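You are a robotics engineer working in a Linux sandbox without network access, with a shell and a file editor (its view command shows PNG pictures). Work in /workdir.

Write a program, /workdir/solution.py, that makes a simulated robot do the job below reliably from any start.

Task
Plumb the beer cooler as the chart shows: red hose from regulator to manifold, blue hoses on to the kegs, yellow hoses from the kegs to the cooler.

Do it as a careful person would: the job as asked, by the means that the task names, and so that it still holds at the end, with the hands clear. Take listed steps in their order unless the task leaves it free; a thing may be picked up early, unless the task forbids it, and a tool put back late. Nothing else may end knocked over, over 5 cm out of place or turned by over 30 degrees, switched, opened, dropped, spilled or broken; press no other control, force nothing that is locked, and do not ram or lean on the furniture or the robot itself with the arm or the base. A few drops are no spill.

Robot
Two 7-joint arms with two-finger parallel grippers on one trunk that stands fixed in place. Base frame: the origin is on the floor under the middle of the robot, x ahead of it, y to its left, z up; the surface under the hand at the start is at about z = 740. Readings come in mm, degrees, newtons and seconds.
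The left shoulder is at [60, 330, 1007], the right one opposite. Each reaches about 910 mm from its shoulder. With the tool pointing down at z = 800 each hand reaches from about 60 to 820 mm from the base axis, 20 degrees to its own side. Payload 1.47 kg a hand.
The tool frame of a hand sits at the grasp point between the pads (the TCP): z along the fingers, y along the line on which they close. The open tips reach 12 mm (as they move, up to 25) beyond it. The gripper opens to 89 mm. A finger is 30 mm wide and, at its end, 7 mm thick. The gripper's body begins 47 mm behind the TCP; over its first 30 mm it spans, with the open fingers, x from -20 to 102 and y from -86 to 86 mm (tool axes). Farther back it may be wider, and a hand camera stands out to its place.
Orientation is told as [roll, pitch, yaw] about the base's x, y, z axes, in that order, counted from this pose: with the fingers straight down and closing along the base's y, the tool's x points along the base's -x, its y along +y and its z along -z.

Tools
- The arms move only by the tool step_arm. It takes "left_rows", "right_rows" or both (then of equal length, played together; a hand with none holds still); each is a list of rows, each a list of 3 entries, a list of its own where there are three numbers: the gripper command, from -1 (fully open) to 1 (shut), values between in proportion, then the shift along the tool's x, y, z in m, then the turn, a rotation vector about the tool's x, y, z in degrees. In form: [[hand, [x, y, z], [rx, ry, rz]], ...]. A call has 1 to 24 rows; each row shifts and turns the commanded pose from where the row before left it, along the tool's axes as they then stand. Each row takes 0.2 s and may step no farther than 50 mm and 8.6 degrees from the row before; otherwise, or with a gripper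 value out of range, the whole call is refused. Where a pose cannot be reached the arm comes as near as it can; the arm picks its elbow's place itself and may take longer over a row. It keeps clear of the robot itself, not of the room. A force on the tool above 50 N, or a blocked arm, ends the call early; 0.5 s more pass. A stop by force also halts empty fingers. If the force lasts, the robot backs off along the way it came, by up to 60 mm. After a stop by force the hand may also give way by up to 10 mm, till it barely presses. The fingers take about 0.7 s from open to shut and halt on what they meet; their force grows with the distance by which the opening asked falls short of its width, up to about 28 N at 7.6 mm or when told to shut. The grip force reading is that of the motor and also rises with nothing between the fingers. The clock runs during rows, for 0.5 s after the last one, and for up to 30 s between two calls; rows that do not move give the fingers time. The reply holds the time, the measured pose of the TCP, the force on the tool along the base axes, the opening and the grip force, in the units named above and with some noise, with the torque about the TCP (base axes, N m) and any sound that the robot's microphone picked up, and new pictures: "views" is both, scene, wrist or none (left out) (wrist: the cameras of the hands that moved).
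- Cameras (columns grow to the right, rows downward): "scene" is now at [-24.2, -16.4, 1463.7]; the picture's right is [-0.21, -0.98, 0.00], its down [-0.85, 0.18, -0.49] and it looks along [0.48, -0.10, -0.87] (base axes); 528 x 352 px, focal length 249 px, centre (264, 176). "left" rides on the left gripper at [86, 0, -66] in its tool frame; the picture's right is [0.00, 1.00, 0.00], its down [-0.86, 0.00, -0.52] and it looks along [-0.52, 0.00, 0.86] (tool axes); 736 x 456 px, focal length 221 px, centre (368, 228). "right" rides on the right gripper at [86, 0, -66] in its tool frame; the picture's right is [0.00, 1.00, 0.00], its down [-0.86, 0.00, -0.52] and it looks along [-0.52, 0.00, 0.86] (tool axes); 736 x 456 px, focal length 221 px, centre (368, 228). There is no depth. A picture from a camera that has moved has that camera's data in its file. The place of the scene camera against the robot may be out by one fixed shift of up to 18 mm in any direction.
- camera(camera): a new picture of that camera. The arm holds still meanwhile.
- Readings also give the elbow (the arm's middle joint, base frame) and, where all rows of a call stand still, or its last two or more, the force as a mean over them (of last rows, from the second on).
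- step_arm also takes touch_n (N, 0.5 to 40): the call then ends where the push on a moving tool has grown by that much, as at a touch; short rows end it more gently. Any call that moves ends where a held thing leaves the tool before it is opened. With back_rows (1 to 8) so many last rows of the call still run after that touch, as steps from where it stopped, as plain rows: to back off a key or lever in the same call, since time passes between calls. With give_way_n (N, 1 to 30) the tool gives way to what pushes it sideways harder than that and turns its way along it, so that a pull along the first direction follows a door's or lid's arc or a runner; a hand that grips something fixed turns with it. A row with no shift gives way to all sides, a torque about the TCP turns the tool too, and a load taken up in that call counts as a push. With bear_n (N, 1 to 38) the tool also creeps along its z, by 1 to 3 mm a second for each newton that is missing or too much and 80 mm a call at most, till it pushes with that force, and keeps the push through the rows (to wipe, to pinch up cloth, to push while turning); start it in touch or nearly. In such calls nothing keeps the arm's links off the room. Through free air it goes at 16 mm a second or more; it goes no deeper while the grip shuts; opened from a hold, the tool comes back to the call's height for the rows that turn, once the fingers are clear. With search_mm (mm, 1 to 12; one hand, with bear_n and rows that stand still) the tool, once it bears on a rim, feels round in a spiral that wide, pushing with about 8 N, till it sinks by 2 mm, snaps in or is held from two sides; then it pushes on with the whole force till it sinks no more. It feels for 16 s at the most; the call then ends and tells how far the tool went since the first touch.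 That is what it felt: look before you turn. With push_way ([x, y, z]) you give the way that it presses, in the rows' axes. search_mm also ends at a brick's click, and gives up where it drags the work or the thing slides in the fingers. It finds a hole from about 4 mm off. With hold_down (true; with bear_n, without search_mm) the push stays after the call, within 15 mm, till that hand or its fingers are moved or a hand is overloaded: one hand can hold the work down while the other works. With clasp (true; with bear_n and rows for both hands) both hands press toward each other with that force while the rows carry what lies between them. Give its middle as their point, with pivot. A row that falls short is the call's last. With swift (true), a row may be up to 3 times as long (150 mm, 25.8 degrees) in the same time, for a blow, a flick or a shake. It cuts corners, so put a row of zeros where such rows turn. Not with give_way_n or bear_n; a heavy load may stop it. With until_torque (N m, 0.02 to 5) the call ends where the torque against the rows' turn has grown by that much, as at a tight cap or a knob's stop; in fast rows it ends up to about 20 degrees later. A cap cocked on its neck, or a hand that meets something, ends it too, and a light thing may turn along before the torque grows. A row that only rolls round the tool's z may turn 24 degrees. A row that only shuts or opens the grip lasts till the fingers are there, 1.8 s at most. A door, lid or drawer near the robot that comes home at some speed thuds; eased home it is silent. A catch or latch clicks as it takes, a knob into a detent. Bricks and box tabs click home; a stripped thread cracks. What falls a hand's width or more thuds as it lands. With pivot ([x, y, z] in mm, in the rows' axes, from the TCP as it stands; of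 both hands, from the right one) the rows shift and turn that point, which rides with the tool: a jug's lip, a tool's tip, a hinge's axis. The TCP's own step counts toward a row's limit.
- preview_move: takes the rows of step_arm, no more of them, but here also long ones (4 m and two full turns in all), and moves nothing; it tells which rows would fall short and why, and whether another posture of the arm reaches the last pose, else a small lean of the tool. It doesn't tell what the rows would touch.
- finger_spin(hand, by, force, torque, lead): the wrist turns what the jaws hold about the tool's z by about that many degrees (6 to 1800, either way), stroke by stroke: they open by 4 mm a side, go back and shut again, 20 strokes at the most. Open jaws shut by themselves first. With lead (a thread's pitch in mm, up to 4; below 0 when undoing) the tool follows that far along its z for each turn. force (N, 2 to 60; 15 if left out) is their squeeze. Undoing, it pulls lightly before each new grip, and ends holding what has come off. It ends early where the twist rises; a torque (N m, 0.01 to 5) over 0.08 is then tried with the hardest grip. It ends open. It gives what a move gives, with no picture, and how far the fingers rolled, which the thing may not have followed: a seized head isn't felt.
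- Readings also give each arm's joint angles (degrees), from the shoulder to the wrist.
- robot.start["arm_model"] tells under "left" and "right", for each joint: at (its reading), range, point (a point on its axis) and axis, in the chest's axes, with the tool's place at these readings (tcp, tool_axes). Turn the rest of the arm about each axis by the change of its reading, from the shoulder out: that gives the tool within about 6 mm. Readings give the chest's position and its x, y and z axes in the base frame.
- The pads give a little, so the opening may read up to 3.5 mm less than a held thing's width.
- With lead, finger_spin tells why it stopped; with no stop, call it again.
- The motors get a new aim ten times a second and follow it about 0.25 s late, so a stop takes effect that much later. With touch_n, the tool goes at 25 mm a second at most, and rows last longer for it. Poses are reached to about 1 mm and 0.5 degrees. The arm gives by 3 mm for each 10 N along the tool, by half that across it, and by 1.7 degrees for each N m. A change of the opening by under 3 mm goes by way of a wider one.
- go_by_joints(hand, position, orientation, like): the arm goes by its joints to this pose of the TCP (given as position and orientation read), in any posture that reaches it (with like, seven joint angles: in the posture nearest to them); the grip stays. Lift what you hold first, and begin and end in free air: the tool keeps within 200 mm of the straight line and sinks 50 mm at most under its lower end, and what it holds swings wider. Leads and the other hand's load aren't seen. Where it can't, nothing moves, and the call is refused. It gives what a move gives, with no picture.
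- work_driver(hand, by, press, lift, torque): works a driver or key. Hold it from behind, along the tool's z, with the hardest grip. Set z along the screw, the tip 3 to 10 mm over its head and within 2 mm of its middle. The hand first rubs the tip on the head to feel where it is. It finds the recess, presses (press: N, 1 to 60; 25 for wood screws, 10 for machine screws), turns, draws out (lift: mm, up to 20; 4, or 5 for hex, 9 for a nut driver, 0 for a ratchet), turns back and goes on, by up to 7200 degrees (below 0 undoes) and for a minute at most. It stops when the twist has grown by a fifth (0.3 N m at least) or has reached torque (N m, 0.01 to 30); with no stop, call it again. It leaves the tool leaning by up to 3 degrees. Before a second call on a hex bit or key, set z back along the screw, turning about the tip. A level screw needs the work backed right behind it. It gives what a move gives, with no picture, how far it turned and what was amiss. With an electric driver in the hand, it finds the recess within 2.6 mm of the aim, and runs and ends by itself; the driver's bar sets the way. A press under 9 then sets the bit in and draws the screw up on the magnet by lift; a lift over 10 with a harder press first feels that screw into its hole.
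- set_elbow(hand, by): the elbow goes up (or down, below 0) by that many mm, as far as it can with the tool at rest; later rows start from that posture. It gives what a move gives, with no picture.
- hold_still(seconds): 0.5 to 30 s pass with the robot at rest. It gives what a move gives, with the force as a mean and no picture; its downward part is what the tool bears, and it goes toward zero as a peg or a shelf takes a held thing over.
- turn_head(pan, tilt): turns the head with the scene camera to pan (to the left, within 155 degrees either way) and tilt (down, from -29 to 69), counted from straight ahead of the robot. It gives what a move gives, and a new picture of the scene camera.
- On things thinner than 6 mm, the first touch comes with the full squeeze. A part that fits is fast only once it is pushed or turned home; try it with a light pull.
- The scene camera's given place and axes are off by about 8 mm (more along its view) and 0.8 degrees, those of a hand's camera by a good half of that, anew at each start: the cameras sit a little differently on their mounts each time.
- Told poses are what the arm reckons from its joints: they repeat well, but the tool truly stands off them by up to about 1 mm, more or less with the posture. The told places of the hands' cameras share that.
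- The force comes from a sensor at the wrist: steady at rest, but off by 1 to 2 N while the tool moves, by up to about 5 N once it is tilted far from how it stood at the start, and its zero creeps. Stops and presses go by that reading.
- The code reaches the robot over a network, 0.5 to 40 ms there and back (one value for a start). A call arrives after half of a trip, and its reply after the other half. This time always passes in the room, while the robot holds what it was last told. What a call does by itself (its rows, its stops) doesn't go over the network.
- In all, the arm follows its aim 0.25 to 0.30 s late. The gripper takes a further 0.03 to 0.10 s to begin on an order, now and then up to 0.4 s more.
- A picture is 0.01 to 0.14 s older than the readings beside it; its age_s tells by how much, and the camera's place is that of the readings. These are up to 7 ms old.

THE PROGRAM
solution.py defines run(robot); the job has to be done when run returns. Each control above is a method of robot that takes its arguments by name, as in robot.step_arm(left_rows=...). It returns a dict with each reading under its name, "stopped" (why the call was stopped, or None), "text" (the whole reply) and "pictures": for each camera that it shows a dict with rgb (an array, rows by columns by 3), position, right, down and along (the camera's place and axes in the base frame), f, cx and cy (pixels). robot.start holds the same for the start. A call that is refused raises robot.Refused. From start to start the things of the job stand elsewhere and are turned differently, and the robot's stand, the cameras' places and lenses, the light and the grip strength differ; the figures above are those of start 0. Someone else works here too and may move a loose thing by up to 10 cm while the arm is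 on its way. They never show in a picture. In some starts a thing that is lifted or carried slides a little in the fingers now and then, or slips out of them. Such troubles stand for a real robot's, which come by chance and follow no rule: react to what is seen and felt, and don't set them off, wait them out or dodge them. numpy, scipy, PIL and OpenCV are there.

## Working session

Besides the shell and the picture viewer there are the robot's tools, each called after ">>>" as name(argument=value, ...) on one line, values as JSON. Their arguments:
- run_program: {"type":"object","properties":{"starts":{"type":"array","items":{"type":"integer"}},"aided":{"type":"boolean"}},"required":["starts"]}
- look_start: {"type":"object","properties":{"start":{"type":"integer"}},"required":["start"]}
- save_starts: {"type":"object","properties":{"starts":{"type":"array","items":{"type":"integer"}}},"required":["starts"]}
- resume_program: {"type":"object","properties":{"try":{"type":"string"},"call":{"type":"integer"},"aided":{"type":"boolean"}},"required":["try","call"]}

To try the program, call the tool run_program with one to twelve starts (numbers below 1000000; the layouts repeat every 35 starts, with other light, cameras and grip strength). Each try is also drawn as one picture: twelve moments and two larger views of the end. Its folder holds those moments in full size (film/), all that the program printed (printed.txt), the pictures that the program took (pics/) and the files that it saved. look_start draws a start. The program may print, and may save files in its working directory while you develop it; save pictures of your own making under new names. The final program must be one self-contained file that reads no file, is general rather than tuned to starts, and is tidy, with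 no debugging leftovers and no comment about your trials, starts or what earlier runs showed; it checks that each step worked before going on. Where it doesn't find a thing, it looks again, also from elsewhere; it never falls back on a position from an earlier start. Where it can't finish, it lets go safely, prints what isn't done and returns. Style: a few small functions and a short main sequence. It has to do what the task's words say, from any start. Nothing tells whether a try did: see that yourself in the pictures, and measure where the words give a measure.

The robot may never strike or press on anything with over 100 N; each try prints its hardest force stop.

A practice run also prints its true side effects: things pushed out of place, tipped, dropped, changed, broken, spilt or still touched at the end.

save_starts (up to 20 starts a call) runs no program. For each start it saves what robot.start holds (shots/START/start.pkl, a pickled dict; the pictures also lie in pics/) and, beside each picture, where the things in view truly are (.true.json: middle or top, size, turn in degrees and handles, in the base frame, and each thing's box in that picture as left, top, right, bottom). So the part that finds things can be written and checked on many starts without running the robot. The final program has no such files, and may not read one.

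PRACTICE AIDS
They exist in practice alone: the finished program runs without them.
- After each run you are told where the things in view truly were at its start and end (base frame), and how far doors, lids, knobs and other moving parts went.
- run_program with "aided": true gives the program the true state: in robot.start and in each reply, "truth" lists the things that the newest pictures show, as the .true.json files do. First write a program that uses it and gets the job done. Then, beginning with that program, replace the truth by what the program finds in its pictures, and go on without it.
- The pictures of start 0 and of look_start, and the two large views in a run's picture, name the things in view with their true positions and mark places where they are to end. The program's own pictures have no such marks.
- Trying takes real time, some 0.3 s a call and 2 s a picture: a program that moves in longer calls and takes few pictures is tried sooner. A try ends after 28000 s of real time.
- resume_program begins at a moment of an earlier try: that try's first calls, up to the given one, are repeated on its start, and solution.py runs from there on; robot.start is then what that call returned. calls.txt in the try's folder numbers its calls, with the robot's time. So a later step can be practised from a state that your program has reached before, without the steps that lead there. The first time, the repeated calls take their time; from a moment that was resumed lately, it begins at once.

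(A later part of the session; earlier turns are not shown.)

>>> run_program(starts=[0,4,9,12,18,19,25,28])

```text
start 0: the program ran to its end; ended at 47 s after 40 calls; force stops 0; side effects: none; picture: runs/004_start0/film.png
truly, at the start (base frame, mm): red hose middle [382.0, 126.0, 748.0]; red hose plug middle [454.0, 31.0, 749.0], turned -87.0 degrees; red hose plug middle [431.0, 16.0, 748.0], turned -159.0 degrees; blue hose middle [401.0, 181.0, 744.0]; blue hose plug middle [356.0, 31.0, 748.0], turned 90.0 degrees; blue hose plug middle [380.0, 24.0, 748.0], turned 147.0 degrees; blue hose middle [285.0, 147.0, 744.0]; blue hose plug middle [289.0, -11.0, 748.0], turned 162.0 degrees; blue hose plug middle [331.0, -5.0, 748.0], turned 46.0 degrees; yellow hose middle [477.0, -326.0, 744.0]; yellow hose plug middle [412.0, -181.0, 748.0], turned 41.0 degrees; yellow hose plug middle [453.0, -170.0, 748.0], turned 141.0 degrees; yellow hose middle [347.0, -265.0, 744.0]; yellow hose plug middle [268.0, -127.0, 748.0], turned 47.0 degrees; yellow hose plug middle [307.0, -111.0, 748.0], turned 146.0 degrees
truly, at the end (base frame, mm): red hose middle [382.0, 126.0, 748.0]; red hose plug middle [454.0, 31.0, 749.0], turned -87.0 degrees; red hose plug middle [431.0, 16.0, 748.0], turned -159.0 degrees; blue hose middle [401.0, 181.0, 744.0]; blue hose plug middle [356.0, 31.0, 748.0], turned 90.0 degrees; blue hose plug middle [380.0, 24.0, 748.0], turned 147.0 degrees; blue hose middle [285.0, 147.0, 744.0]; blue hose plug middle [289.0, -11.0, 748.0], turned 162.0 degrees; blue hose plug middle [331.0, -5.0, 748.0], turned 46.0 degrees; yellow hose middle [477.0, -326.0, 744.0]; yellow hose plug middle [412.0, -181.0, 748.0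], turned 41.0 degrees; yellow hose plug middle [453.0, -170.0, 748.0], turned 141.0 degrees; yellow hose middle [347.0, -265.0, 744.0]; yellow hose plug middle [268.0, -127.0, 748.0], turned 47.0 degrees; yellow hose plug middle [307.0, -111.0, 748.0], turned 146.0 degrees
0] -> [379.5 159.7 899.4] [25.1, -25.0, -0.2] F [-0.1  0.3 -0.4] gap 0.0 [89.4, -17.1, -41.0, 145.4, -51.7, 65.5, -94.2] t 17.4
left go [380 160 900] -> [379.4 159.7 899.5] [-25.2, -39.8, 0.0] F [-0.1 -0.2 -0.4] gap 0.0 [70.3, -52.5, -69.7, 168.3, -111.0, 19.9, -90.9] t 19.5
left go [400 160 980] -> [398.8 159.5 980.1] [-0.1, 10.2, -0.2] F [ 0.   0.2 -0.3] gap 0.0 [102.8, -32.5, -66.4, 123.4, -23.0, 80.2, -132.2] t 21.5
{'stopped': None, 'text': 'left hand would fall short: row 2, 3, 4, 5 (row 2: joint 2, 7 at its end (1 is at the shoulder); short by 1.0 mm and 12.0 degrees; another posture of the arm reaches the last pose)', 'left hand would fall short': 'row 2, 3, 4, 5 (row 2: joint 2, 7 at its end (1 is at the shoulder); short by 1.0 mm and 12.0 degrees; another posture of the arm reaches the last pose)', 'pictures': {}}
left go [ 300  400 1020] -> [ 300.2  399.8 1020.1] [0.0, 0.0, 0.1] F [-0.2  0.  -0.4] gap 0.0 [59.2, -74.9, -40.2, 141.5, -40.1, 104.9, -145.2] t 24.1
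right go [ 330 -100 1020] -> [ 330.4  -99.  1020.5] [-0.4, 0.0, -0.2] F [-0.1  0.2  0. ] gap 0.0 [55.2, -24.2, -12.3, 131.0, -5.5, 73.0, -134.1] t 26.0
right go [ 380 -260  900] -> [ 379.6 -259.4  899.9] [0.0, -15.0, 0.1] F [-0.5  0.5 -0.2] gap 0.0 [37.5, -36.8, -25.5, 162.5, -29.7, 40.2, -144.5] t 27.8
right go [390 -80 930] -> [391.1 -81.1 930. ] [0.1, -24.8, 0.0] F [0.2 0.5 0.1] gap 0.0 [45.1, -18.8, -2.7, 148.7, -31.1, 35.1, -114.4] t 30.1
right go [ 380 -200  900] -> [ 380.5 -200.   899.8] [0.0, -15.0, -40.0] F [-0.1  0.5  0. ] gap 0.0 [35.7, -22.9, -6.6, 152.7, -23.0, 47.0, -95.0] t 32.6
right go [ 380 -200  900] -> [ 380.  -199.1  899.8] [-0.2, -15.1, 40.1] F [-0.1  0.7  0.1] gap 0.0 [61.9, -38.7, -44.8, 158.8, -34.2, 40.4, -175.0] t 35.2
right go [380 -60 980] -> [380.3 -61.1 979.1] [0.1, -20.0, 35.1] F [-0.3  0.2 -0.1] gap 0.0 [79.7, -29.5, -36.4, 143.7, -29.4, 43.9, -152.6] t 37.3
right go [ 380 -160  900] -> [ 380.1 -160.3  899.5] [-25.2, -25.2, 0.2] F [0. 0. 0.] gap 0.0 [64.0, -13.5, -17.1, 146.1, -46.2, 60.3, -98.4] t 40.0
right go [ 380 -160  900] -> [ 379.7 -159.7  899.6] [24.9, -40.0, 0.1] F [-0.2  0.6 -0.1] gap 0.0 [61.9, -36.2, -58.1, 163.6, -123.3, 4.9, -69.0] t 42.2
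right go [ 400 -160  980] -> [ 399.5 -159.5  979.7] [-0.1, 10.0, 0.0] F [-0.1  0.4  0. ] gap 0.0 [102.2, -31.7, -66.2, 123.4, -22.5, 79.9, -132.6] t 44.9
right go [ 300 -400 1020] -> [ 301.  -399.3 1020.2] [-0.2, 0.3, -0.1] F [-0.2  0.2 -0.2] gap 0.0 [59.3, -74.3, -40.3, 141.2, -39.9, 104.8, -145.4] t 47.5

start 4: the program ran to its end; ended at 48 s after 40 calls; force stops 0; side effects: none; picture: runs/004_start4/film.png
truly, at the start (base frame, mm): red hose middle [554.0, 257.0, 744.0]; red hose plug middle [497.0, 146.0, 749.0], turned 67.0 degrees; red hose plug middle [538.0, 134.0, 748.0], turned 128.0 degrees; blue hose middle [490.0, 122.0, 745.0]; blue hose plug middle [535.0, 19.0, 748.0], turned 82.0 degrees; blue hose plug middle [572.0, 1.0, 748.0], turned 141.0 degrees; blue hose middle [357.0, 121.0, 744.0]; blue hose plug middle [311.0, -31.0, 748.0], turned 145.0 degrees; blue hose plug middle [353.0, -38.0, 748.0], turned 27.0 degrees; yellow hose middle [559.0, -287.0, 745.0]; yellow hose plug middle [543.0, -148.0, 748.0], turned 75.0 degrees; yellow hose plug middle [580.0, -129.0, 748.0], turned -166.0 degrees; yellow hose middle [486.0, -210.0, 744.0]; yellow hose plug middle [456.0, -54.0, 748.0], turned 29.0 degrees; yellow hose plug middle [498.0, -52.0, 748.0], turned 123.0 degrees
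truly, at the end (base frame, mm): red hose middle [554.0, 257.0, 744.0]; red hose plug middle [497.0, 146.0, 749.0], turned 67.0 degrees; red hose plug middle [538.0, 134.0, 748.0], turned 128.0 degrees; blue hose middle [490.0, 122.0, 745.0]; blue hose plug middle [535.0, 19.0, 748.0], turned 82.0 degrees; blue hose plug middle [572.0, 1.0, 748.0], turned 141.0 degrees; blue hose middle [357.0, 121.0, 744.0]; blue hose plug middle [311.0, -31.0, 748.0], turned 145.0 degrees; blue hose plug middle [353.0, -38.0, 748.0], turned 27.0 degrees; yellow hose middle [559.0, -287.0, 745.0]; yellow hose plug middle [543.0, -148.0, 748.0], turned 75.0 degrees; yellow hose plug middle [580.0, -129.0, 748.0], turned -166.0 degrees; yellow hose middle [486.0, -210.0, 744.0]; yellow hose plug middle [456.0, -54.0, 748.0], turned 29.0 degrees; yellow hose plug middle [498.0, -52.0, 748.0], turned 123.0 degrees
80.1 160.  899.8] [24.8, -25.0, -0.2] F [ 0.2 -0.7  0.8] gap 0.0 [64.0, -13.8, -17.2, 146.3, -46.1, 60.0, -98.7] t 16.9
left go [380 160 900] -> [379.8 159.8 899.8] [-24.9, -39.9, 0.1] F [-0.6 -1.2  0.8] gap 0.0 [61.7, -36.0, -57.7, 163.5, -123.0, 4.8, -68.8] t 19.0
left go [400 160 980] -> [399.1 159.1 980.2] [-0.1, 10.2, 0.0] F [-0.3  0.2  0.3] gap 0.0 [102.2, -31.8, -66.2, 123.4, -22.3, 79.8, -132.6] t 21.6
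{'stopped': None, 'text': 'left hand would fall short: row 2, 3, 4, 5 (row 2: joint 2, 7 at its end (1 is at the shoulder); short by 1.0 mm and 12.0 degrees; another posture of the arm reaches the last pose)', 'left hand would fall short': 'row 2, 3, 4, 5 (row 2: joint 2, 7 at its end (1 is at the shoulder); short by 1.0 mm and 12.0 degrees; another posture of the arm reaches the last pose)', 'pictures': {}}
left go [ 300  400 1020] -> [ 299.7  399.7 1019.6] [-0.2, 0.1, 0.1] F [-0.2 -0.1 -0.3] gap 0.0 [59.0, -75.0, -40.2, 141.6, -40.0, 104.8, -145.4] t 23.4
right go [ 330 -100 1020] -> [ 330.3 -100.7 1020.7] [-0.1, 0.0, -0.1] F [ 0.  -0.1 -0.2] gap 0.0 [75.2, -27.9, -28.8, 131.0, -13.6, 74.5, -126.8] t 26.1
right go [ 380 -260  900] -> [ 380.6 -259.9  900.1] [0.0, -15.1, 0.0] F [-0.1  0.4  0.1] gap 0.0 [53.5, -43.0, -41.4, 160.9, -44.9, 47.2, -133.3] t 28.5
right go [390 -80 930] -> [391.2 -80.6 930.1] [0.1, -25.1, -0.1] F [ 0.1  0.5 -0.1] gap 0.0 [66.0, -20.0, -22.9, 147.7, -41.1, 39.0, -106.9] t 30.9
right go [ 380 -200  900] -> [ 380.6 -199.7  899.4] [-0.2, -14.9, -40.0] F [0.  0.5 0.2] gap 0.0 [56.9, -24.9, -27.0, 151.7, -33.3, 51.1, -87.1] t 33.5
right go [ 380 -200  900] -> [ 380.7 -199.4  899.5] [-0.1, -14.8, 40.4] F [-0.2  0.   0.2] gap 0.0 [70.7, -44.5, -53.1, 157.5, -43.8, 45.6, -168.2] t 36.1
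right go [380 -60 980] -> [380.4 -60.6 979.2] [-0.1, -20.2, 35.0] F [ 0.   0.1 -0.2] gap 0.0 [83.7, -30.9, -39.6, 143.4, -32.9, 45.1, -149.8] t 38.2
right go [ 380 -160  900] -> [ 379.3 -159.6  899.6] [-25.0, -25.2, 0.0] F [0.  1.3 0.5] gap 0.0 [68.6, -13.9, -21.3, 146.1, -47.0, 61.0, -97.5] t 41.0
right go [ 380 -160  900] -> [ 379.2 -159.5  899.7] [25.1, -39.9, -0.1] F [-0.1  1.  -0.4] gap 0.0 [63.0, -38.0, -59.9, 164.5, -120.5, 6.5, -73.0] t 43.0
right go [ 400 -160  980] -> [ 400.4 -159.6  979.6] [-0.1, 10.0, 0.2] F [-0.4 -0.3 -0.1] gap 0.0 [103.0, -32.4, -66.7, 123.2, -23.2, 80.1, -132.2] t 46.3
right go [ 300 -400 1020] -> [ 300.3 -400.1 1019.8] [0.1, -0.1, 0.2] F [ 0.3  0.1 -0.1] gap 0.0 [59.2, -75.1, -40.2, 141.5, -40.2, 104.9, -145.5] t 48.3

start 9: the program ran to its end; ended at 45 s after 40 calls; force stops 0; side effects: none; picture: runs/004_start9/film.png
truly, at the start (base frame, mm): red hose middle [461.0, 100.0, 744.0]; red hose plug middle [396.0, -1.0, 748.0], turned -10.0 degrees; red hose plug middle [432.0, -23.0, 748.0], turned 131.0 degrees; blue hose middle [322.0, 26.0, 744.0]; blue hose plug middle [332.0, -132.0, 748.0], turned 164.0 degrees; blue hose plug middle [373.0, -124.0, 748.0], turned 48.0 degrees; blue hose middle [238.0, 59.0, 744.0]; blue hose plug middle [206.0, -96.0, 748.0], turned 149.0 degrees; blue hose plug middle [248.0, -99.0, 748.0], turned 33.0 degrees; yellow hose middle [356.0, -410.0, 744.0]; yellow hose plug middle [342.0, -252.0, 748.0], turned 22.0 degrees; yellow hose plug middle [384.0, -254.0, 748.0], turned 122.0 degrees; yellow hose middle [267.0, -405.0, 744.0]; yellow hose plug middle [238.0, -249.0, 748.0], turned 27.0 degrees; yellow hose plug middle [280.0, -247.0, 748.0], turned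 127.0 degrees
truly, at the end (base frame, mm): red hose middle [461.0, 100.0, 744.0]; red hose plug middle [396.0, -1.0, 748.0], turned -10.0 degrees; red hose plug middle [432.0, -23.0, 748.0], turned 131.0 degrees; blue hose middle [322.0, 26.0, 744.0]; blue hose plug middle [332.0, -132.0, 748.0], turned 164.0 degrees; blue hose plug middle [373.0, -124.0, 748.0], turned 48.0 degrees; blue hose middle [238.0, 59.0, 744.0]; blue hose plug middle [206.0, -96.0, 748.0], turned 149.0 degrees; blue hose plug middle [248.0, -99.0, 748.0], turned 33.0 degrees; yellow hose middle [356.0, -410.0, 744.0]; yellow hose plug middle [342.0, -252.0, 748.0], turned 22.0 degrees; yellow hose plug middle [384.0, -254.0, 748.0], turned 122.0 degrees; yellow hose middle [267.0, -405.0, 744.0]; yellow hose plug middle [238.0, -249.0, 748.0], turned 27.0 degrees; yellow hose plug middle [280.0, -247.0, 748.0], turned 127.0 degrees
> [379.7 160.9 899.7] [25.2, -25.0, 0.1] F [ 0.   0.  -0.2] gap 0.0 [64.0, -13.5, -17.1, 146.1, -45.9, 60.5, -98.5] t 16.0
left go [380 160 900] -> [380.2 160.7 900. ] [-24.7, -39.9, -0.3] F [-0.1 -0.1  0. ] gap 0.0 [61.5, -36.1, -58.1, 163.6, -122.3, 4.6, -70.3] t 18.7
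left go [400 160 980] -> [399.3 160.6 980.5] [0.0, 10.1, -0.3] F [0.3 0.2 0.2] gap 0.0 [102.2, -32.1, -66.1, 123.4, -22.8, 80.1, -132.7] t 21.2
{'stopped': None, 'text': 'left hand would fall short: row 2, 3, 4, 5 (row 2: joint 2, 7 at its end (1 is at the shoulder); short by 1.0 mm and 12.0 degrees; another posture of the arm reaches the last pose)', 'left hand would fall short': 'row 2, 3, 4, 5 (row 2: joint 2, 7 at its end (1 is at the shoulder); short by 1.0 mm and 12.0 degrees; another posture of the arm reaches the last pose)', 'pictures': {}}
left go [ 300  400 1020] -> [ 299.2  400.3 1020.2] [-0.1, 0.1, 0.0] F [-0.3  0.   0.1] gap 0.0 [59.0, -75.0, -40.2, 141.5, -40.0, 104.9, -145.5] t 23.0
right go [ 330 -100 1020] -> [ 330.   -99.3 1019.5] [-0.2, 0.1, 0.1] F [ 0.6 -0.2  0.5] gap 0.0 [82.0, -29.5, -33.9, 130.8, -16.5, 75.2, -124.1] t 25.0
right go [ 380 -260  900] -> [ 379.7 -259.4  900.2] [0.2, -14.7, 0.1] F [-0.2  0.1  0.8] gap 0.0 [58.7, -46.1, -45.8, 160.2, -48.8, 50.8, -130.3] t 26.5
right go [390 -80 930] -> [390.2 -80.7 930.1] [0.1, -25.1, -0.2] F [-0.3  0.1  0.2] gap 0.0 [74.2, -21.6, -30.4, 147.5, -45.0, 41.2, -103.9] t 28.9
right go [ 380 -200  900] -> [ 380.  -198.8  900.4] [0.1, -15.2, -39.8] F [0.  0.  0.3] gap 0.0 [64.3, -27.0, -33.8, 151.4, -37.4, 53.1, -83.9] t 31.4
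right go [ 380 -200  900] -> [ 380.3 -199.1  899.6] [0.1, -15.2, 40.0] F [-0.1 -0.1  0.3] gap 0.0 [74.3, -48.4, -56.3, 157.1, -48.6, 48.4, -164.5] t 34.1
right go [380 -60 980] -> [379.3 -60.6 979.8] [0.2, -20.1, 34.9] F [ 0.  -0.3  0.2] gap 0.0 [90.1, -34.1, -44.8, 142.9, -37.9, 47.7, -146.0] t 36.2
right go [ 380 -160  900] -> [ 379.4 -159.3  899.6] [-24.7, -25.0, -0.1] F [ 0.2 -0.2  0.3] gap 0.0 [75.7, -14.8, -28.3, 145.8, -48.3, 62.2, -96.6] t 39.0
right go [ 380 -160  900] -> [ 379.6 -159.5  899.9] [25.2, -40.1, -0.2] F [ 0.  -0.3  0.3] gap 0.0 [65.7, -42.3, -63.5, 165.9, -116.6, 10.4, -79.8] t 41.0
right go [ 400 -160  980] -> [ 398.7 -159.3  979.3] [0.1, 9.8, 0.2] F [-0.5 -0.1  0.2] gap 0.0 [90.3, -22.2, -58.6, 124.4, -13.5, 76.3, -141.0] t 43.2
right go [ 300 -400 1020] -> [ 299.4 -399.8 1019.3] [0.0, -0.2, -0.2] F [ 0.5 -0.2  0.1] gap 0.0 [52.4, -70.4, -39.0, 142.6, -37.1, 100.1, -150.2] t 45.0

start 12: the program ran to its end; ended at 45 s after 40 calls; force stops 0; side effects: none; picture: runs/004_start12/film.png
truly, at the start (base frame, mm): red hose middle [466.0, 367.0, 748.0]; red hose plug middle [458.0, 247.0, 749.0], turned -99.0 degrees; red hose plug middle [476.0, 244.0, 748.0], turned -144.0 degrees; blue hose middle [416.0, 342.0, 746.0]; blue hose plug middle [313.0, 220.0, 748.0], turned -33.0 degrees; blue hose plug middle [338.0, 208.0, 748.0], turned -38.0 degrees; blue hose middle [227.0, 331.0, 744.0]; blue hose plug middle [205.0, 174.0, 748.0], turned 153.0 degrees; blue hose plug middle [247.0, 174.0, 748.0], turned 36.0 degrees; yellow hose middle [393.0, -107.0, 744.0]; yellow hose plug middle [421.0, 49.0, 748.0], turned 6.0 degrees; yellow hose plug middle [461.0, 36.0, 748.0], turned 106.0 degrees; yellow hose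 middle [231.0, -67.0, 744.0]; yellow hose plug middle [256.0, 90.0, 748.0], turned 8.0 degrees; yellow hose plug middle [296.0, 78.0, 748.0], turned 108.0 degrees
truly, at the end (base frame, mm): red hose middle [466.0, 367.0, 748.0]; red hose plug middle [458.0, 247.0, 749.0], turned -99.0 degrees; red hose plug middle [476.0, 244.0, 748.0], turned -144.0 degrees; blue hose middle [416.0, 342.0, 746.0]; blue hose plug middle [313.0, 220.0, 748.0], turned -33.0 degrees; blue hose plug middle [338.0, 208.0, 748.0], turned -38.0 degrees; blue hose middle [227.0, 331.0, 744.0]; blue hose plug middle [205.0, 174.0, 748.0], turned 153.0 degrees; blue hose plug middle [247.0, 174.0, 748.0], turned 36.0 degrees; yellow hose middle [393.0, -107.0, 744.0]; yellow hose plug middle [421.0, 49.0, 748.0], turned 6.0 degrees; yellow hose plug middle [461.0, 36.0, 748.0], turned 106.0 degrees; yellow hose middle [231.0, -67.0, 744.0]; yellow hose plug middle [256.0, 90.0, 748.0], turned 8.0 degrees; yellow hose plug middle [296.0, 78.0, 748.0], turned 108.0 degrees
 go [380 200 900] -> [389.5  88.6 928.1] [9.8, -16.3, -82.8] F [ 0.4 -0.3  0.3] gap 0.0 [-34.6, -46.2, 62.5, 145.2, 61.6, 57.3, 88.8] t 14.7
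left go [380  60 980] -> [287.3 -18.7 992.4] [9.9, -22.1, -78.5] F [ 0.4 -0.1 -0.1] gap 0.0 [-16.5, -62.2, 57.5, 141.9, 64.4, 67.3, 114.6] t 16.0
left go [380 160 900] -> [364.1  58.1 923.8] [32.3, -32.2, -43.5] F [ 0.2 -0.6  0.4] gap 0.0 [-21.0, -82.1, 81.9, 151.4, 65.5, 44.3, 159.4] t 18.5
left go [380 160 900] -> [364.5  58.1 924.3] [-15.7, -47.1, -46.3] F [ 0.5 -0.5  0.7] gap 0.0 [-25.4, -47.0, 56.4, 160.5, 102.7, 59.2, 88.8] t 20.4
left go [400 160 980] -> [ 366.3   45.6 1005.6] [6.0, 2.6, -39.4] F [ 0.1 -0.7  0.5] gap 0.0 [-47.7, -50.6, 68.7, 116.6, 39.7, 87.2, 149.6] t 22.4
{'stopped': None, 'text': 'every row is in reach', 'every row is in reach': '', 'pictures': {}}
left go [ 300  400 1020] -> [ 435.8  294.  1058.6] [6.2, -7.3, -40.4] F [ 0.5 -0.1  0.1] gap 0.0 [-53.1, -41.9, 42.9, 128.8, 30.7, 76.2, 118.4] t 24.2
right go [ 330 -100 1020] -> [ 330.8 -100.7 1020.6] [-0.1, 0.0, -0.2] F [-0.1 -0.5  0.3] gap 0.0 [53.2, -24.4, -10.9, 131.3, -4.8, 72.9, -135.1] t 27.0
right go [ 380 -260  900] -> [ 379.4 -261.   899.8] [0.1, -14.9, -0.1] F [-0.1 -0.7 -0.1] gap 0.0 [35.9, -36.7, -24.3, 162.8, -28.4, 39.9, -145.6] t 28.6
right go [390 -80 930] -> [390.1 -80.2 930.1] [0.1, -24.8, -0.2] F [ 0.1 -0.5  0.6] gap 0.0 [43.3, -18.7, -0.8, 148.7, -30.1, 35.0, -114.6] t 30.2
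right go [ 380 -200  900] -> [ 380.  -199.5  899.6] [0.0, -14.9, -39.8] F [ 0.  -0.5  0.3] gap 0.0 [34.2, -22.9, -5.0, 152.9, -22.1, 46.7, -96.0] t 32.8
right go [ 380 -200  900] -> [ 380.8 -199.4  900.4] [-0.1, -15.1, 40.1] F [ 0.  -0.7  0.4] gap 0.0 [61.9, -38.6, -44.9, 158.7, -34.0, 40.5, -175.2] t 35.5
right go [380 -60 980] -> [380.  -59.4 979.7] [0.0, -19.9, 35.2] F [-0.1 -0.6  0.1] gap 0.0 [79.6, -29.1, -36.0, 143.4, -29.1, 44.0, -152.7] t 37.0
right go [ 380 -160  900] -> [ 380.4 -159.6  900.8] [-24.8, -25.0, -0.1] F [ 0.2 -0.3  0.3] gap 0.0 [63.8, -13.6, -17.1, 146.0, -45.8, 60.2, -98.8] t 39.0
right go [ 380 -160  900] -> [ 379.8 -159.5  900.3] [25.1, -40.0, 0.1] F [ 0.4 -0.3  0.2] gap 0.0 [61.8, -36.0, -57.9, 163.4, -123.5, 4.6, -68.6] t 41.1
right go [ 400 -160  980] -> [ 398.8 -159.6  979.8] [0.1, 10.1, -0.1] F [ 0.  -0.8  0.4] gap 0.0 [102.4, -32.3, -66.2, 123.5, -22.8, 79.9, -132.1] t 43.7
right go [ 300 -400 1020] -> [ 299.2 -399.6 1019.9] [0.1, 0.0, -0.2] F [-0.4 -0.3  0. ] gap 0.0 [59.0, -75.0, -40.1, 141.6, -40.0, 104.9, -145.2] t 45.4

start 18: the program ran to its end; ended at 43 s after 40 calls; force stops 0; side effects: none; picture: runs/004_start18/film.png
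truly, at the start (base frame, mm): red hose middle [469.0, 335.0, 744.0]; red hose plug middle [492.0, 213.0, 748.0], turned 69.0 degrees; red hose plug middle [532.0, 228.0, 748.0], turned 162.0 degrees; blue hose middle [432.0, 244.0, 744.0]; blue hose plug middle [485.0, 94.0, 748.0], turned -180.0 degrees; blue hose plug middle [522.0, 113.0, 748.0], turned 63.0 degrees; blue hose middle [325.0, 385.0, 744.0]; blue hose plug middle [333.0, 227.0, 748.0], turned 164.0 degrees; blue hose plug middle [374.0, 234.0, 748.0], turned 47.0 degrees; yellow hose middle [555.0, -164.0, 744.0]; yellow hose plug middle [516.0, -18.0, 748.0], turned 66.0 degrees; yellow hose plug middle [555.0, -3.0, 748.0], turned 31.0 degrees; yellow hose middle [383.0, -166.0, 744.0]; yellow hose plug middle [368.0, -8.0, 748.0], turned 22.0 degrees; yellow hose plug middle [410.0, -9.0, 748.0], turned 122.0 degrees
truly, at the end (base frame, mm): red hose middle [469.0, 335.0, 744.0]; red hose plug middle [492.0, 213.0, 748.0], turned 69.0 degrees; red hose plug middle [532.0, 228.0, 748.0], turned 162.0 degrees; blue hose middle [432.0, 244.0, 744.0]; blue hose plug middle [485.0, 94.0, 748.0], turned -180.0 degrees; blue hose plug middle [522.0, 113.0, 748.0], turned 63.0 degrees; blue hose middle [325.0, 385.0, 744.0]; blue hose plug middle [333.0, 227.0, 748.0], turned 164.0 degrees; blue hose plug middle [374.0, 234.0, 748.0], turned 47.0 degrees; yellow hose middle [555.0, -164.0, 744.0]; yellow hose plug middle [516.0, -18.0, 748.0], turned 66.0 degrees; yellow hose plug middle [555.0, -3.0, 748.0], turned 31.0 degrees; yellow hose middle [383.0, -166.0, 744.0]; yellow hose plug middle [368.0, -8.0, 748.0], turned 22.0 degrees; yellow hose plug middle [410.0, -9.0, 748.0], turned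 122.0 degrees
9.3 160.1 900.3] [25.1, -25.1, -0.1] F [-0.1  0.9 -2.7] gap 0.0 [90.6, -17.5, -42.0, 145.3, -52.0, 66.1, -93.9] t 16.3
left go [380 160 900] -> [379.  160.9 899.7] [-25.0, -40.1, -0.3] F [ 0.6  2.6 -2.5] gap 0.0 [70.2, -53.8, -70.2, 168.7, -111.1, 20.9, -92.0] t 18.2
left go [400 160 980] -> [398.8 160.1 980.4] [0.2, 10.0, -0.1] F [-0.2 -0.4  0.6] gap 0.0 [102.5, -32.4, -66.1, 123.4, -23.2, 80.2, -132.1] t 20.4
{'stopped': None, 'text': 'left hand would fall short: row 2, 3, 4, 5 (row 2: joint 2, 7 at its end (1 is at the shoulder); short by 1.0 mm and 12.0 degrees; another posture of the arm reaches the last pose)', 'left hand would fall short': 'row 2, 3, 4, 5 (row 2: joint 2, 7 at its end (1 is at the shoulder); short by 1.0 mm and 12.0 degrees; another posture of the arm reaches the last pose)', 'pictures': {}}
left go [ 300  400 1020] -> [ 299.3  399.6 1021. ] [0.1, -0.1, 0.1] F [ 0.  -0.2 -0.3] gap 0.0 [59.4, -75.3, -39.9, 141.5, -40.2, 105.2, -144.9] t 22.9
right go [ 330 -100 1020] -> [ 330.1 -100.4 1020.3] [0.0, 0.0, -0.1] F [-0.1 -0.1  0. ] gap 0.0 [51.3, -24.4, -9.3, 131.5, -4.0, 72.6, -135.8] t 25.6
right go [ 380 -260  900] -> [ 380.6 -259.4  900.5] [0.2, -15.1, -0.1] F [ 0.  -0.2 -0.2] gap 0.0 [34.6, -36.2, -22.6, 162.8, -26.8, 39.2, -146.5] t 27.9
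right go [390 -80 930] -> [390.4 -78.5 929.7] [-0.1, -24.9, 0.0] F [ 0.3 -0.4 -0.3] gap 0.0 [41.5, -18.4, 1.2, 148.6, -29.4, 34.7, -115.1] t 29.4
right go [ 380 -200  900] -> [ 380.6 -199.6  900. ] [0.2, -15.0, -39.9] F [ 0.1 -0.4  0.1] gap 0.0 [32.4, -22.9, -3.3, 153.0, -21.3, 46.3, -96.5] t 31.1
right go [ 380 -200  900] -> [ 380.4 -199.2  899.8] [0.0, -15.0, 40.2] F [ 0.1 -0.1  0. ] gap 0.0 [61.9, -38.6, -44.9, 158.7, -33.7, 40.5, -175.5] t 33.7
right go [380 -60 980] -> [380.1 -59.5 980.3] [-0.3, -20.0, 35.1] F [ 0.4 -0.5 -0.2] gap 0.0 [79.8, -29.2, -36.0, 143.3, -29.5, 44.2, -152.2] t 35.0
right go [ 380 -160  900] -> [ 380.2 -159.9  900.9] [-25.0, -25.1, -0.2] F [-0.3 -0.6 -0.6] gap 0.0 [64.1, -13.6, -17.2, 146.0, -45.9, 60.5, -98.5] t 37.1
right go [ 380 -160  900] -> [ 379.8 -159.1  900.2] [25.2, -40.1, 0.1] F [-0.1 -0.8  0.1] gap 0.0 [62.2, -36.4, -58.6, 163.5, -123.5, 4.9, -69.1] t 39.0
right go [ 400 -160  980] -> [ 399.2 -159.7  980.3] [0.1, 10.0, 0.1] F [-0.2 -0.1 -0.1] gap 0.0 [102.0, -31.9, -65.9, 123.5, -22.6, 79.8, -132.6] t 41.6
right go [ 300 -400 1020] -> [ 299.9 -399.8 1020.6] [0.4, -0.1, -0.2] F [ 0.   0.1 -0.1] gap 0.0 [59.0, -75.2, -40.2, 141.5, -40.0, 104.8, -145.3] t 43.3

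start 19: the program ran to its end; ended at 42 s after 40 calls; force stops 0; side effects: none; picture: runs/004_start19/film.png
truly, at the start (base frame, mm): red hose middle [347.0, 190.0, 746.0]; red hose plug middle [381.0, 67.0, 748.0], turned 9.0 degrees; red hose plug middle [457.0, 118.0, 748.0], turned 47.0 degrees; blue hose middle [339.0, 50.0, 744.0]; blue hose plug middle [342.0, -104.0, 748.0], turned -173.0 degrees; blue hose plug middle [390.0, -105.0, 748.0], turned 175.0 degrees; blue hose middle [222.0, 39.0, 744.0]; blue hose plug middle [240.0, -119.0, 748.0], turned 174.0 degrees; blue hose plug middle [281.0, -108.0, 748.0], turned 53.0 degrees; yellow hose middle [330.0, -377.0, 745.0]; yellow hose plug middle [373.0, -227.0, 748.0], turned -22.0 degrees; yellow hose plug middle [390.0, -230.0, 748.0], turned -18.0 degrees; yellow hose middle [266.0, -393.0, 750.0]; yellow hose plug middle [186.0, -259.0, 749.0], turned 16.0 degrees; yellow hose plug middle [231.0, -241.0, 748.0], turned 10.0 degrees
truly, at the end (base frame, mm): red hose middle [347.0, 190.0, 746.0]; red hose plug middle [381.0, 67.0, 748.0], turned 9.0 degrees; red hose plug middle [457.0, 118.0, 748.0], turned 47.0 degrees; blue hose middle [339.0, 50.0, 744.0]; blue hose plug middle [342.0, -104.0, 748.0], turned -173.0 degrees; blue hose plug middle [390.0, -105.0, 748.0], turned 175.0 degrees; blue hose middle [222.0, 39.0, 744.0]; blue hose plug middle [240.0, -119.0, 748.0], turned 174.0 degrees; blue hose plug middle [281.0, -108.0, 748.0], turned 53.0 degrees; yellow hose middle [330.0, -377.0, 745.0]; yellow hose plug middle [373.0, -227.0, 748.0], turned -22.0 degrees; yellow hose plug middle [390.0, -230.0, 748.0], turned -18.0 degrees; yellow hose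 middle [266.0, -393.0, 750.0]; yellow hose plug middle [186.0, -259.0, 749.0], turned 16.0 degrees; yellow hose plug middle [231.0, -241.0, 748.0], turned 10.0 degrees
] -> [379.3 160.  899.8] [25.2, -24.9, -0.2] F [-0.2  0.1  0. ] gap 0.0 [63.8, -13.6, -16.9, 146.1, -45.8, 60.4, -98.8] t 15.3
left go [380 160 900] -> [378.9 159.6 899.4] [-25.0, -39.8, 0.1] F [-0.3  0.  -0.4] gap 0.0 [61.4, -35.7, -57.5, 163.5, -123.5, 4.4, -68.2] t 17.4
left go [400 160 980] -> [398.4 160.  979.7] [0.0, 10.3, -0.2] F [ 0.1  0.3 -0.1] gap 0.0 [102.0, -31.7, -66.1, 123.5, -22.3, 79.9, -132.9] t 20.1
{'stopped': None, 'text': 'left hand would fall short: row 2, 3, 4, 5 (row 2: joint 2, 7 at its end (1 is at the shoulder); short by 1.0 mm and 12.0 degrees; another posture of the arm reaches the last pose)', 'left hand would fall short': 'row 2, 3, 4, 5 (row 2: joint 2, 7 at its end (1 is at the shoulder); short by 1.0 mm and 12.0 degrees; another posture of the arm reaches the last pose)', 'pictures': {}}
left go [ 300  400 1020] -> [ 299.1  400.4 1019.9] [-0.4, -0.2, 0.1] F [0.2 0.3 0.5] gap 0.0 [58.7, -75.4, -40.1, 141.7, -40.0, 104.7, -145.6] t 21.9
right go [ 330 -100 1020] -> [ 330.6 -100.5 1020.2] [-0.1, 0.1, -0.3] F [0.  0.4 0.2] gap 0.0 [79.3, -29.0, -32.0, 130.9, -15.4, 74.9, -125.0] t 24.7
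right go [ 380 -260  900] -> [ 380.3 -260.1  900.4] [0.0, -14.9, 0.2] F [ 0.1 -0.3  0.3] gap 0.0 [57.8, -45.6, -45.0, 160.3, -48.3, 50.2, -130.9] t 26.3
right go [390 -80 930] -> [389.8 -80.1 930.2] [-0.1, -24.7, 0.1] F [ 0.  -0.5 -0.4] gap 0.0 [71.9, -20.9, -28.2, 147.3, -43.1, 40.7, -105.5] t 27.9
right go [ 380 -200  900] -> [ 380.4 -200.5  900.4] [0.2, -14.8, -40.0] F [ 0.1 -0.2  0.2] gap 0.0 [61.7, -26.6, -31.8, 151.6, -36.0, 52.3, -85.2] t 30.5
right go [ 380 -200  900] -> [ 380.5 -199.8  899.8] [0.2, -15.1, 39.9] F [ 0.2 -0.3  0.2] gap 0.0 [73.6, -47.7, -55.8, 157.1, -47.5, 47.9, -165.3] t 33.1
right go [380 -60 980] -> [380.  -59.2 980.3] [-0.2, -19.9, 35.2] F [ 0.2 -0.2  0.1] gap 0.0 [89.2, -33.0, -43.9, 142.5, -36.8, 47.5, -147.0] t 34.5
right go [ 380 -160  900] -> [ 379.8 -160.4  900.7] [-25.1, -25.2, 0.1] F [ 0.1 -0.1 -0.1] gap 0.0 [74.3, -14.7, -26.9, 145.8, -48.2, 62.3, -96.8] t 36.5
right go [ 380 -160  900] -> [ 379.8 -159.   900.5] [25.3, -40.3, -0.3] F [ 0.1 -1.1 -0.1] gap 0.0 [65.4, -41.9, -62.9, 165.7, -118.0, 10.1, -77.9] t 38.4
right go [ 400 -160  980] -> [ 399.8 -160.5  980.5] [0.2, 10.0, 0.1] F [0.4 0.1 0.4] gap 0.0 [91.0, -22.6, -59.4, 124.1, -13.8, 76.6, -140.8] t 40.7
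right go [ 300 -400 1020] -> [ 299.5 -399.7 1020.1] [0.3, -0.1, -0.1] F [0.3 0.3 0.3] gap 0.0 [52.2, -70.2, -38.9, 142.4, -36.7, 100.0, -150.6] t 42.5

start 25: the program ran to its end; ended at 43 s after 40 calls; force stops 0; side effects: none; picture: runs/004_start25/film.png
truly, at the start (base frame, mm): red hose middle [458.0, 187.0, 744.0]; red hose plug middle [498.0, 70.0, 748.0], turned -169.0 degrees; red hose plug middle [534.0, 90.0, 748.0], turned -165.0 degrees; blue hose middle [553.0, 117.0, 746.0]; blue hose plug middle [491.0, -23.0, 748.0], turned 139.0 degrees; blue hose plug middle [529.0, -40.0, 748.0], turned 26.0 degrees; blue hose middle [400.0, 101.0, 745.0]; blue hose plug middle [370.0, -54.0, 748.0], turned 174.0 degrees; blue hose plug middle [395.0, -56.0, 748.0], turned 172.0 degrees; yellow hose middle [513.0, -290.0, 744.0]; yellow hose plug middle [550.0, -143.0, 748.0], turned 26.0 degrees; yellow hose plug middle [592.0, -150.0, 748.0], turned 46.0 degrees; yellow hose middle [346.0, -351.0, 744.0]; yellow hose plug middle [350.0, -192.0, 748.0], turned 15.0 degrees; yellow hose plug middle [391.0, -199.0, 748.0], turned 115.0 degrees
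truly, at the end (base frame, mm): red hose middle [458.0, 187.0, 744.0]; red hose plug middle [498.0, 70.0, 748.0], turned -169.0 degrees; red hose plug middle [534.0, 90.0, 748.0], turned -165.0 degrees; blue hose middle [553.0, 117.0, 746.0]; blue hose plug middle [491.0, -23.0, 748.0], turned 139.0 degrees; blue hose plug middle [529.0, -40.0, 748.0], turned 26.0 degrees; blue hose middle [400.0, 101.0, 745.0]; blue hose plug middle [370.0, -54.0, 748.0], turned 174.0 degrees; blue hose plug middle [395.0, -56.0, 748.0], turned 172.0 degrees; yellow hose middle [513.0, -290.0, 744.0]; yellow hose plug middle [550.0, -143.0, 748.0], turned 26.0 degrees; yellow hose plug middle [592.0, -150.0, 748.0], turned 46.0 degrees; yellow hose middle [346.0, -351.0, 744.0]; yellow hose plug middle [350.0, -192.0, 748.0], turned 15.0 degrees; yellow hose plug middle [391.0, -199.0, 748.0], turned 115.0 degrees
0.1 160.2 900.2] [25.1, -24.9, -0.1] F [-1.   0.8 -0.2] gap 0.0 [64.0, -13.6, -17.1, 146.0, -45.8, 60.4, -98.8] t 15.4
left go [380 160 900] -> [379.  160.8 899.7] [-25.0, -40.1, 0.0] F [-0.7  0.8 -0.5] gap 0.0 [61.6, -36.6, -58.2, 163.9, -123.2, 5.1, -69.3] t 17.5
left go [400 160 980] -> [398.9 160.6 979.5] [-0.1, 10.4, 0.0] F [ 0.2 -0.1  0. ] gap 0.0 [102.0, -31.9, -66.2, 123.4, -22.3, 80.0, -132.8] t 20.1
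{'stopped': None, 'text': 'left hand would fall short: row 2, 3, 4, 5 (row 2: joint 2, 7 at its end (1 is at the shoulder); short by 1.0 mm and 12.0 degrees; another posture of the arm reaches the last pose)', 'left hand would fall short': 'row 2, 3, 4, 5 (row 2: joint 2, 7 at its end (1 is at the shoulder); short by 1.0 mm and 12.0 degrees; another posture of the arm reaches the last pose)', 'pictures': {}}
left go [ 300  400 1020] -> [ 299.4  400.2 1020.1] [0.2, 0.0, -0.1] F [-0.1  0.1  0.3] gap 0.0 [59.0, -74.9, -40.0, 141.6, -40.1, 105.0, -145.6] t 22.6
right go [ 330 -100 1020] -> [ 330.9 -100.5 1020. ] [-0.1, 0.1, -0.2] F [-0.3  0.   0.2] gap 0.0 [78.2, -28.6, -31.2, 130.9, -14.9, 74.7, -125.6] t 25.3
right go [ 380 -260  900] -> [ 380.4 -260.   900.3] [0.0, -14.9, 0.1] F [-0.2  0.5 -0.1] gap 0.0 [56.1, -44.4, -43.6, 160.5, -46.7, 49.0, -132.0] t 26.9
right go [390 -80 930] -> [390.6 -79.7 929.3] [-0.2, -24.7, -0.1] F [-0.5  0.3 -0.7] gap 0.0 [69.5, -20.1, -25.9, 147.2, -42.0, 40.2, -106.0] t 28.4
right go [ 380 -200  900] -> [ 380.5 -199.6  899.6] [0.1, -15.2, -40.1] F [-0.4 -0.3 -0.3] gap 0.0 [59.9, -25.9, -29.7, 151.7, -35.2, 51.7, -85.4] t 30.9
right go [ 380 -200  900] -> [ 380.5 -199.3  899.2] [-0.2, -14.9, 40.3] F [-0.4  0.4  0.4] gap 0.0 [71.7, -45.5, -53.9, 157.4, -45.3, 46.3, -166.8] t 33.5
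right go [380 -60 980] -> [380.3 -58.6 980.4] [0.0, -20.0, 35.1] F [-0.3  0.3  0.4] gap 0.0 [86.8, -31.8, -42.0, 142.7, -34.6, 46.2, -148.5] t 34.9
right go [ 380 -160  900] -> [ 380.3 -160.2  899.5] [-24.9, -25.2, 0.0] F [-0.1  0.  -1.2] gap 0.0 [71.6, -14.3, -24.5, 146.0, -47.7, 61.4, -97.2] t 36.8
right go [ 380 -160  900] -> [ 380.4 -158.9  899.3] [25.1, -40.0, -0.1] F [-0.3  1.4 -0.2] gap 0.0 [64.6, -39.4, -61.6, 164.8, -119.2, 8.1, -75.3] t 39.0
right go [ 400 -160  980] -> [ 400.2 -159.1  980. ] [0.4, 10.2, 0.2] F [0.2 0.1 0.6] gap 0.0 [102.2, -31.7, -66.4, 123.3, -22.1, 79.6, -133.1] t 41.4
right go [ 300 -400 1020] -> [ 299.6 -399.5 1019.6] [0.1, -0.1, 0.0] F [-0.3  0.  -0.4] gap 0.0 [58.7, -74.8, -40.1, 141.7, -39.9, 104.5, -145.6] t 43.2

start 28: the program ran to its end; ended at 47 s after 40 calls; force stops 0; side effects: none; picture: runs/004_start28/film.png
truly, at the start (base frame, mm): red hose middle [499.0, 350.0, 744.0]; red hose plug middle [510.0, 226.0, 748.0], turned 16.0 degrees; red hose plug middle [550.0, 237.0, 748.0], turned 130.0 degrees; blue hose middle [540.0, 123.0, 757.0]; blue hose plug middle [531.0, -21.0, 748.0], turned 179.0 degrees; blue hose plug middle [575.0, -20.0, 748.0], turned 1.0 degrees; blue hose middle [395.0, 270.0, 744.0]; blue hose plug middle [335.0, 123.0, 748.0], turned 139.0 degrees; blue hose plug middle [376.0, 113.0, 748.0], turned 22.0 degrees; yellow hose middle [392.0, -145.0, 748.0]; yellow hose plug middle [416.0, 8.0, 749.0], turned -144.0 degrees; yellow hose plug middle [469.0, -8.0, 748.0], turned 151.0 degrees; yellow hose middle [380.0, -238.0, 748.0]; yellow hose plug middle [302.0, -107.0, 750.0], turned -2.0 degrees; yellow hose plug middle [337.0, -87.0, 748.0], turned 25.0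 degrees
truly, at the end (base frame, mm): red hose middle [499.0, 350.0, 744.0]; red hose plug middle [510.0, 226.0, 748.0], turned 16.0 degrees; red hose plug middle [550.0, 237.0, 748.0], turned 130.0 degrees; blue hose middle [540.0, 123.0, 757.0]; blue hose plug middle [531.0, -21.0, 748.0], turned 179.0 degrees; blue hose plug middle [575.0, -20.0, 748.0], turned 1.0 degrees; blue hose middle [395.0, 270.0, 744.0]; blue hose plug middle [335.0, 123.0, 748.0], turned 139.0 degrees; blue hose plug middle [376.0, 113.0, 748.0], turned 22.0 degrees; yellow hose middle [392.0, -145.0, 748.0]; yellow hose plug middle [416.0, 8.0, 749.0], turned -144.0 degrees; yellow hose plug middle [469.0, -8.0, 748.0], turned 151.0 degrees; yellow hose middle [380.0, -238.0, 748.0]; yellow hose plug middle [302.0, -107.0, 750.0], turned -2.0 degrees; yellow hose plug middle [337.0, -87.0, 748.0], turned 25.0 degrees
-> [379.5 159.2 899.8] [25.2, -24.9, -0.1] F [ 0.3 -0.1  0.4] gap 0.0 [68.3, -13.7, -21.2, 145.8, -46.6, 61.1, -98.0] t 17.1
left go [380 160 900] -> [379.6 159.7 899.9] [-25.2, -40.1, 0.1] F [-0.2  0.3  0. ] gap 0.0 [63.2, -38.1, -60.0, 164.4, -121.2, 6.6, -72.4] t 19.2
left go [400 160 980] -> [399.9 159.8 980.3] [-0.1, 10.1, -0.1] F [1.  0.4 0.5] gap 0.0 [102.0, -31.7, -66.1, 123.4, -22.3, 79.8, -132.8] t 21.7
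{'stopped': None, 'text': 'left hand would fall short: row 2, 3, 4, 5 (row 2: joint 2, 7 at its end (1 is at the shoulder); short by 1.0 mm and 12.0 degrees; another posture of the arm reaches the last pose)', 'left hand would fall short': 'row 2, 3, 4, 5 (row 2: joint 2, 7 at its end (1 is at the shoulder); short by 1.0 mm and 12.0 degrees; another posture of the arm reaches the last pose)', 'pictures': {}}
left go [ 300  400 1020] -> [ 300.7  399.6 1019.9] [0.0, -0.1, 0.0] F [0.4 0.1 0.5] gap 0.0 [59.1, -75.0, -40.1, 141.6, -40.2, 104.7, -145.3] t 24.2
right go [ 330 -100 1020] -> [ 330.4 -100.8 1020.4] [-0.1, 0.0, -0.1] F [ 0.3  0.2 -0.1] gap 0.0 [52.8, -24.4, -10.5, 131.4, -4.6, 72.8, -135.3] t 27.0
right go [ 380 -260  900] -> [ 380.1 -259.5  900.2] [0.2, -14.8, -0.1] F [ 0.1 -0.1 -0.2] gap 0.0 [35.8, -36.3, -23.9, 162.5, -27.8, 39.8, -145.8] t 29.3
right go [390 -80 930] -> [389.9 -80.6 930.2] [0.1, -25.0, -0.1] F [ 0.3 -0.2 -0.3] gap 0.0 [42.8, -18.9, -0.3, 149.0, -30.2, 34.7, -114.7] t 31.7
right go [ 380 -200  900] -> [ 380.6 -199.4  899.8] [0.2, -15.1, -39.8] F [ 0.4 -0.3 -0.4] gap 0.0 [33.7, -22.9, -4.6, 153.0, -22.1, 46.4, -96.0] t 34.2
right go [ 380 -200  900] -> [ 380.1 -199.7  899.4] [-0.2, -15.1, 40.1] F [ 0.   0.1 -0.3] gap 0.0 [61.8, -38.8, -44.9, 158.9, -34.2, 40.4, -175.1] t 36.8
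right go [380 -60 980] -> [379.4 -59.7 980.2] [0.2, -20.0, 34.9] F [ 0.3 -0.2 -0.2] gap 0.0 [80.0, -29.5, -36.3, 143.5, -29.4, 44.1, -152.1] t 38.3
right go [ 380 -160  900] -> [ 380.2 -159.1  900.3] [-25.0, -25.0, 0.2] F [ 0.5  0.4 -0.1] gap 0.0 [64.3, -13.6, -17.4, 146.0, -46.0, 60.3, -98.7] t 40.3
right go [ 380 -160  900] -> [ 379.  -159.9  900.1] [25.5, -40.3, -0.1] F [-0.1 -0.1  0.4] gap 0.0 [62.4, -36.8, -58.8, 163.7, -124.7, 5.1, -68.1] t 42.3
right go [ 400 -160  980] -> [ 400.2 -159.5  979.7] [-0.1, 10.1, 0.0] F [ 0.4 -0.9 -0.3] gap 0.0 [103.0, -32.2, -66.7, 123.1, -23.0, 80.1, -132.1] t 45.1
right go [ 300 -400 1020] -> [ 299.8 -400.2 1019.9] [0.2, -0.1, -0.2] F [0.  0.2 0.1] gap 0.0 [59.0, -75.3, -40.2, 141.6, -40.1, 104.8, -145.4] t 46.9
```

```bash
cd /workdir; ls runs; cat runs/*_start4/printed.txt
```

```text
003_start0
004_start0
004_start12
004_start18
004_start19
004_start25
004_start28
004_start4
004_start9
right go [ 300 -400 1020] -> [ 299.9 -400.  1019.6] [0.0, 0.0, 0.0] F [ 0.1 -0.2  0.2] gap 88.7 [49.8, -68.2, -38.3, 142.7, -35.6, 98.4, -152.5] t 2.8
left go [ 330  100 1020] -> [ 330.   100.1 1019.8] [0.2, 0.0, 0.0] F [ 0.3 -0.1 -0.2] gap 0.0 [44.6, -24.0, -3.5, 131.5, -1.6, 72.6, -138.0] t 4.1
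left go [380 260 900] -> [380.  259.5 900.4] [-0.4, -14.8, 0.0] F [-0.5 -0.2  0.4] gap 0.0 [29.7, -35.3, -17.6, 163.0, -21.7, 38.2, -150.6] t 5.7
left go [390  80 930] -> [389.9  79.5 929.9] [0.1, -25.1, 0.0] F [ 0.2 -0.5  0.7] gap 0.0 [34.9, -19.0, 7.7, 149.1, -26.5, 33.7, -117.2] t 7.4
left go [380 200 900] -> [380.2 200.1 899.9] [-0.2, -15.0, 40.4] F [ 0.1 -0.6  0.8] gap 0.0 [26.2, -23.0, 2.8, 153.2, -18.1, 45.6, -98.5] t 9.3
left go [380 200 900] -> [380.2 199.6 899.9] [0.2, -15.0, -40.1] F [-0.5 -0.4  0.2] gap 0.0 [61.8, -38.7, -44.8, 158.8, -34.1, 40.4, -175.1] t 11.9
left go [380  60 980] -> [380.8  60.4 978.9] [-0.1, -20.0, -35.1] F [ 0.  -0.5  0.1] gap 0.0 [79.8, -29.3, -36.4, 143.6, -29.3, 43.8, -152.7] t 14.1
left go [380 160 900] -> [380.1 160.  899.8] [24.8, -25.0, -0.2] F [ 0.2 -0.7  0.8] gap 0.0 [64.0, -13.8, -17.2, 146.3, -46.1, 60.0, -98.7] t 16.9
left go [380 160 900] -> [379.8 159.8 899.8] [-24.9, -39.9, 0.1] F [-0.6 -1.2  0.8] gap 0.0 [61.7, -36.0, -57.7, 163.5, -123.0, 4.8, -68.8] t 19.0
left go [400 160 980] -> [399.1 159.1 980.2] [-0.1, 10.2, 0.0] F [-0.3  0.2  0.3] gap 0.0 [102.2, -31.8, -66.2, 123.4, -22.3, 79.8, -132.6] t 21.6
{'stopped': None, 'text': 'left hand would fall short: row 2, 3, 4, 5 (row 2: joint 2, 7 at its end (1 is at the shoulder); short by 1.0 mm and 12.0 degrees; another posture of the arm reaches the last pose)', 'left hand would fall short': 'row 2, 3, 4, 5 (row 2: joint 2, 7 at its end (1 is at the shoulder); short by 1.0 mm and 12.0 degrees; another posture of the arm reaches the last pose)', 'pictures': {}}
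left go [ 300  400 1020] -> [ 299.7  399.7 1019.6] [-0.2, 0.1, 0.1] F [-0.2 -0.1 -0.3] gap 0.0 [59.0, -75.0, -40.2, 141.6, -40.0, 104.8, -145.4] t 23.4
right go [ 330 -100 1020] -> [ 330.3 -100.7 1020.7] [-0.1, 0.0, -0.1] F [ 0.  -0.1 -0.2] gap 0.0 [75.2, -27.9, -28.8, 131.0, -13.6, 74.5, -126.8] t 26.1
right go [ 380 -260  900] -> [ 380.6 -259.9  900.1] [0.0, -15.1, 0.0] F [-0.1  0.4  0.1] gap 0.0 [53.5, -43.0, -41.4, 160.9, -44.9, 47.2, -133.3] t 28.5
right go [390 -80 930] -> [391.2 -80.6 930.1] [0.1, -25.1, -0.1] F [ 0.1  0.5 -0.1] gap 0.0 [66.0, -20.0, -22.9, 147.7, -41.1, 39.0, -106.9] t 30.9
right go [ 380 -200  900] -> [ 380.6 -199.7  899.4] [-0.2, -14.9, -40.0] F [0.  0.5 0.2] gap 0.0 [56.9, -24.9, -27.0, 151.7, -33.3, 51.1, -87.1] t 33.5
right go [ 380 -200  900] -> [ 380.7 -199.4  899.5] [-0.1, -14.8, 40.4] F [-0.2  0.   0.2] gap 0.0 [70.7, -44.5, -53.1, 157.5, -43.8, 45.6, -168.2] t 36.1
right go [380 -60 980] -> [380.4 -60.6 979.2] [-0.1, -20.2, 35.0] F [ 0.   0.1 -0.2] gap 0.0 [83.7, -30.9, -39.6, 143.4, -32.9, 45.1, -149.8] t 38.2
right go [ 380 -160  900] -> [ 379.3 -159.6  899.6] [-25.0, -25.2, 0.0] F [0.  1.3 0.5] gap 0.0 [68.6, -13.9, -21.3, 146.1, -47.0, 61.0, -97.5] t 41.0
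right go [ 380 -160  900] -> [ 379.2 -159.5  899.7] [25.1, -39.9, -0.1] F [-0.1  1.  -0.4] gap 0.0 [63.0, -38.0, -59.9, 164.5, -120.5, 6.5, -73.0] t 43.0
right go [ 400 -160  980] -> [ 400.4 -159.6  979.6] [-0.1, 10.0, 0.2] F [-0.4 -0.3 -0.1] gap 0.0 [103.0, -32.4, -66.7, 123.2, -23.2, 80.1, -132.2] t 46.3
right go [ 300 -400 1020] -> [ 300.3 -400.1 1019.8] [0.1, -0.1, 0.2] F [ 0.3  0.1 -0.1] gap 0.0 [59.2, -75.1, -40.2, 141.5, -40.2, 104.9, -145.5] t 48.3
```

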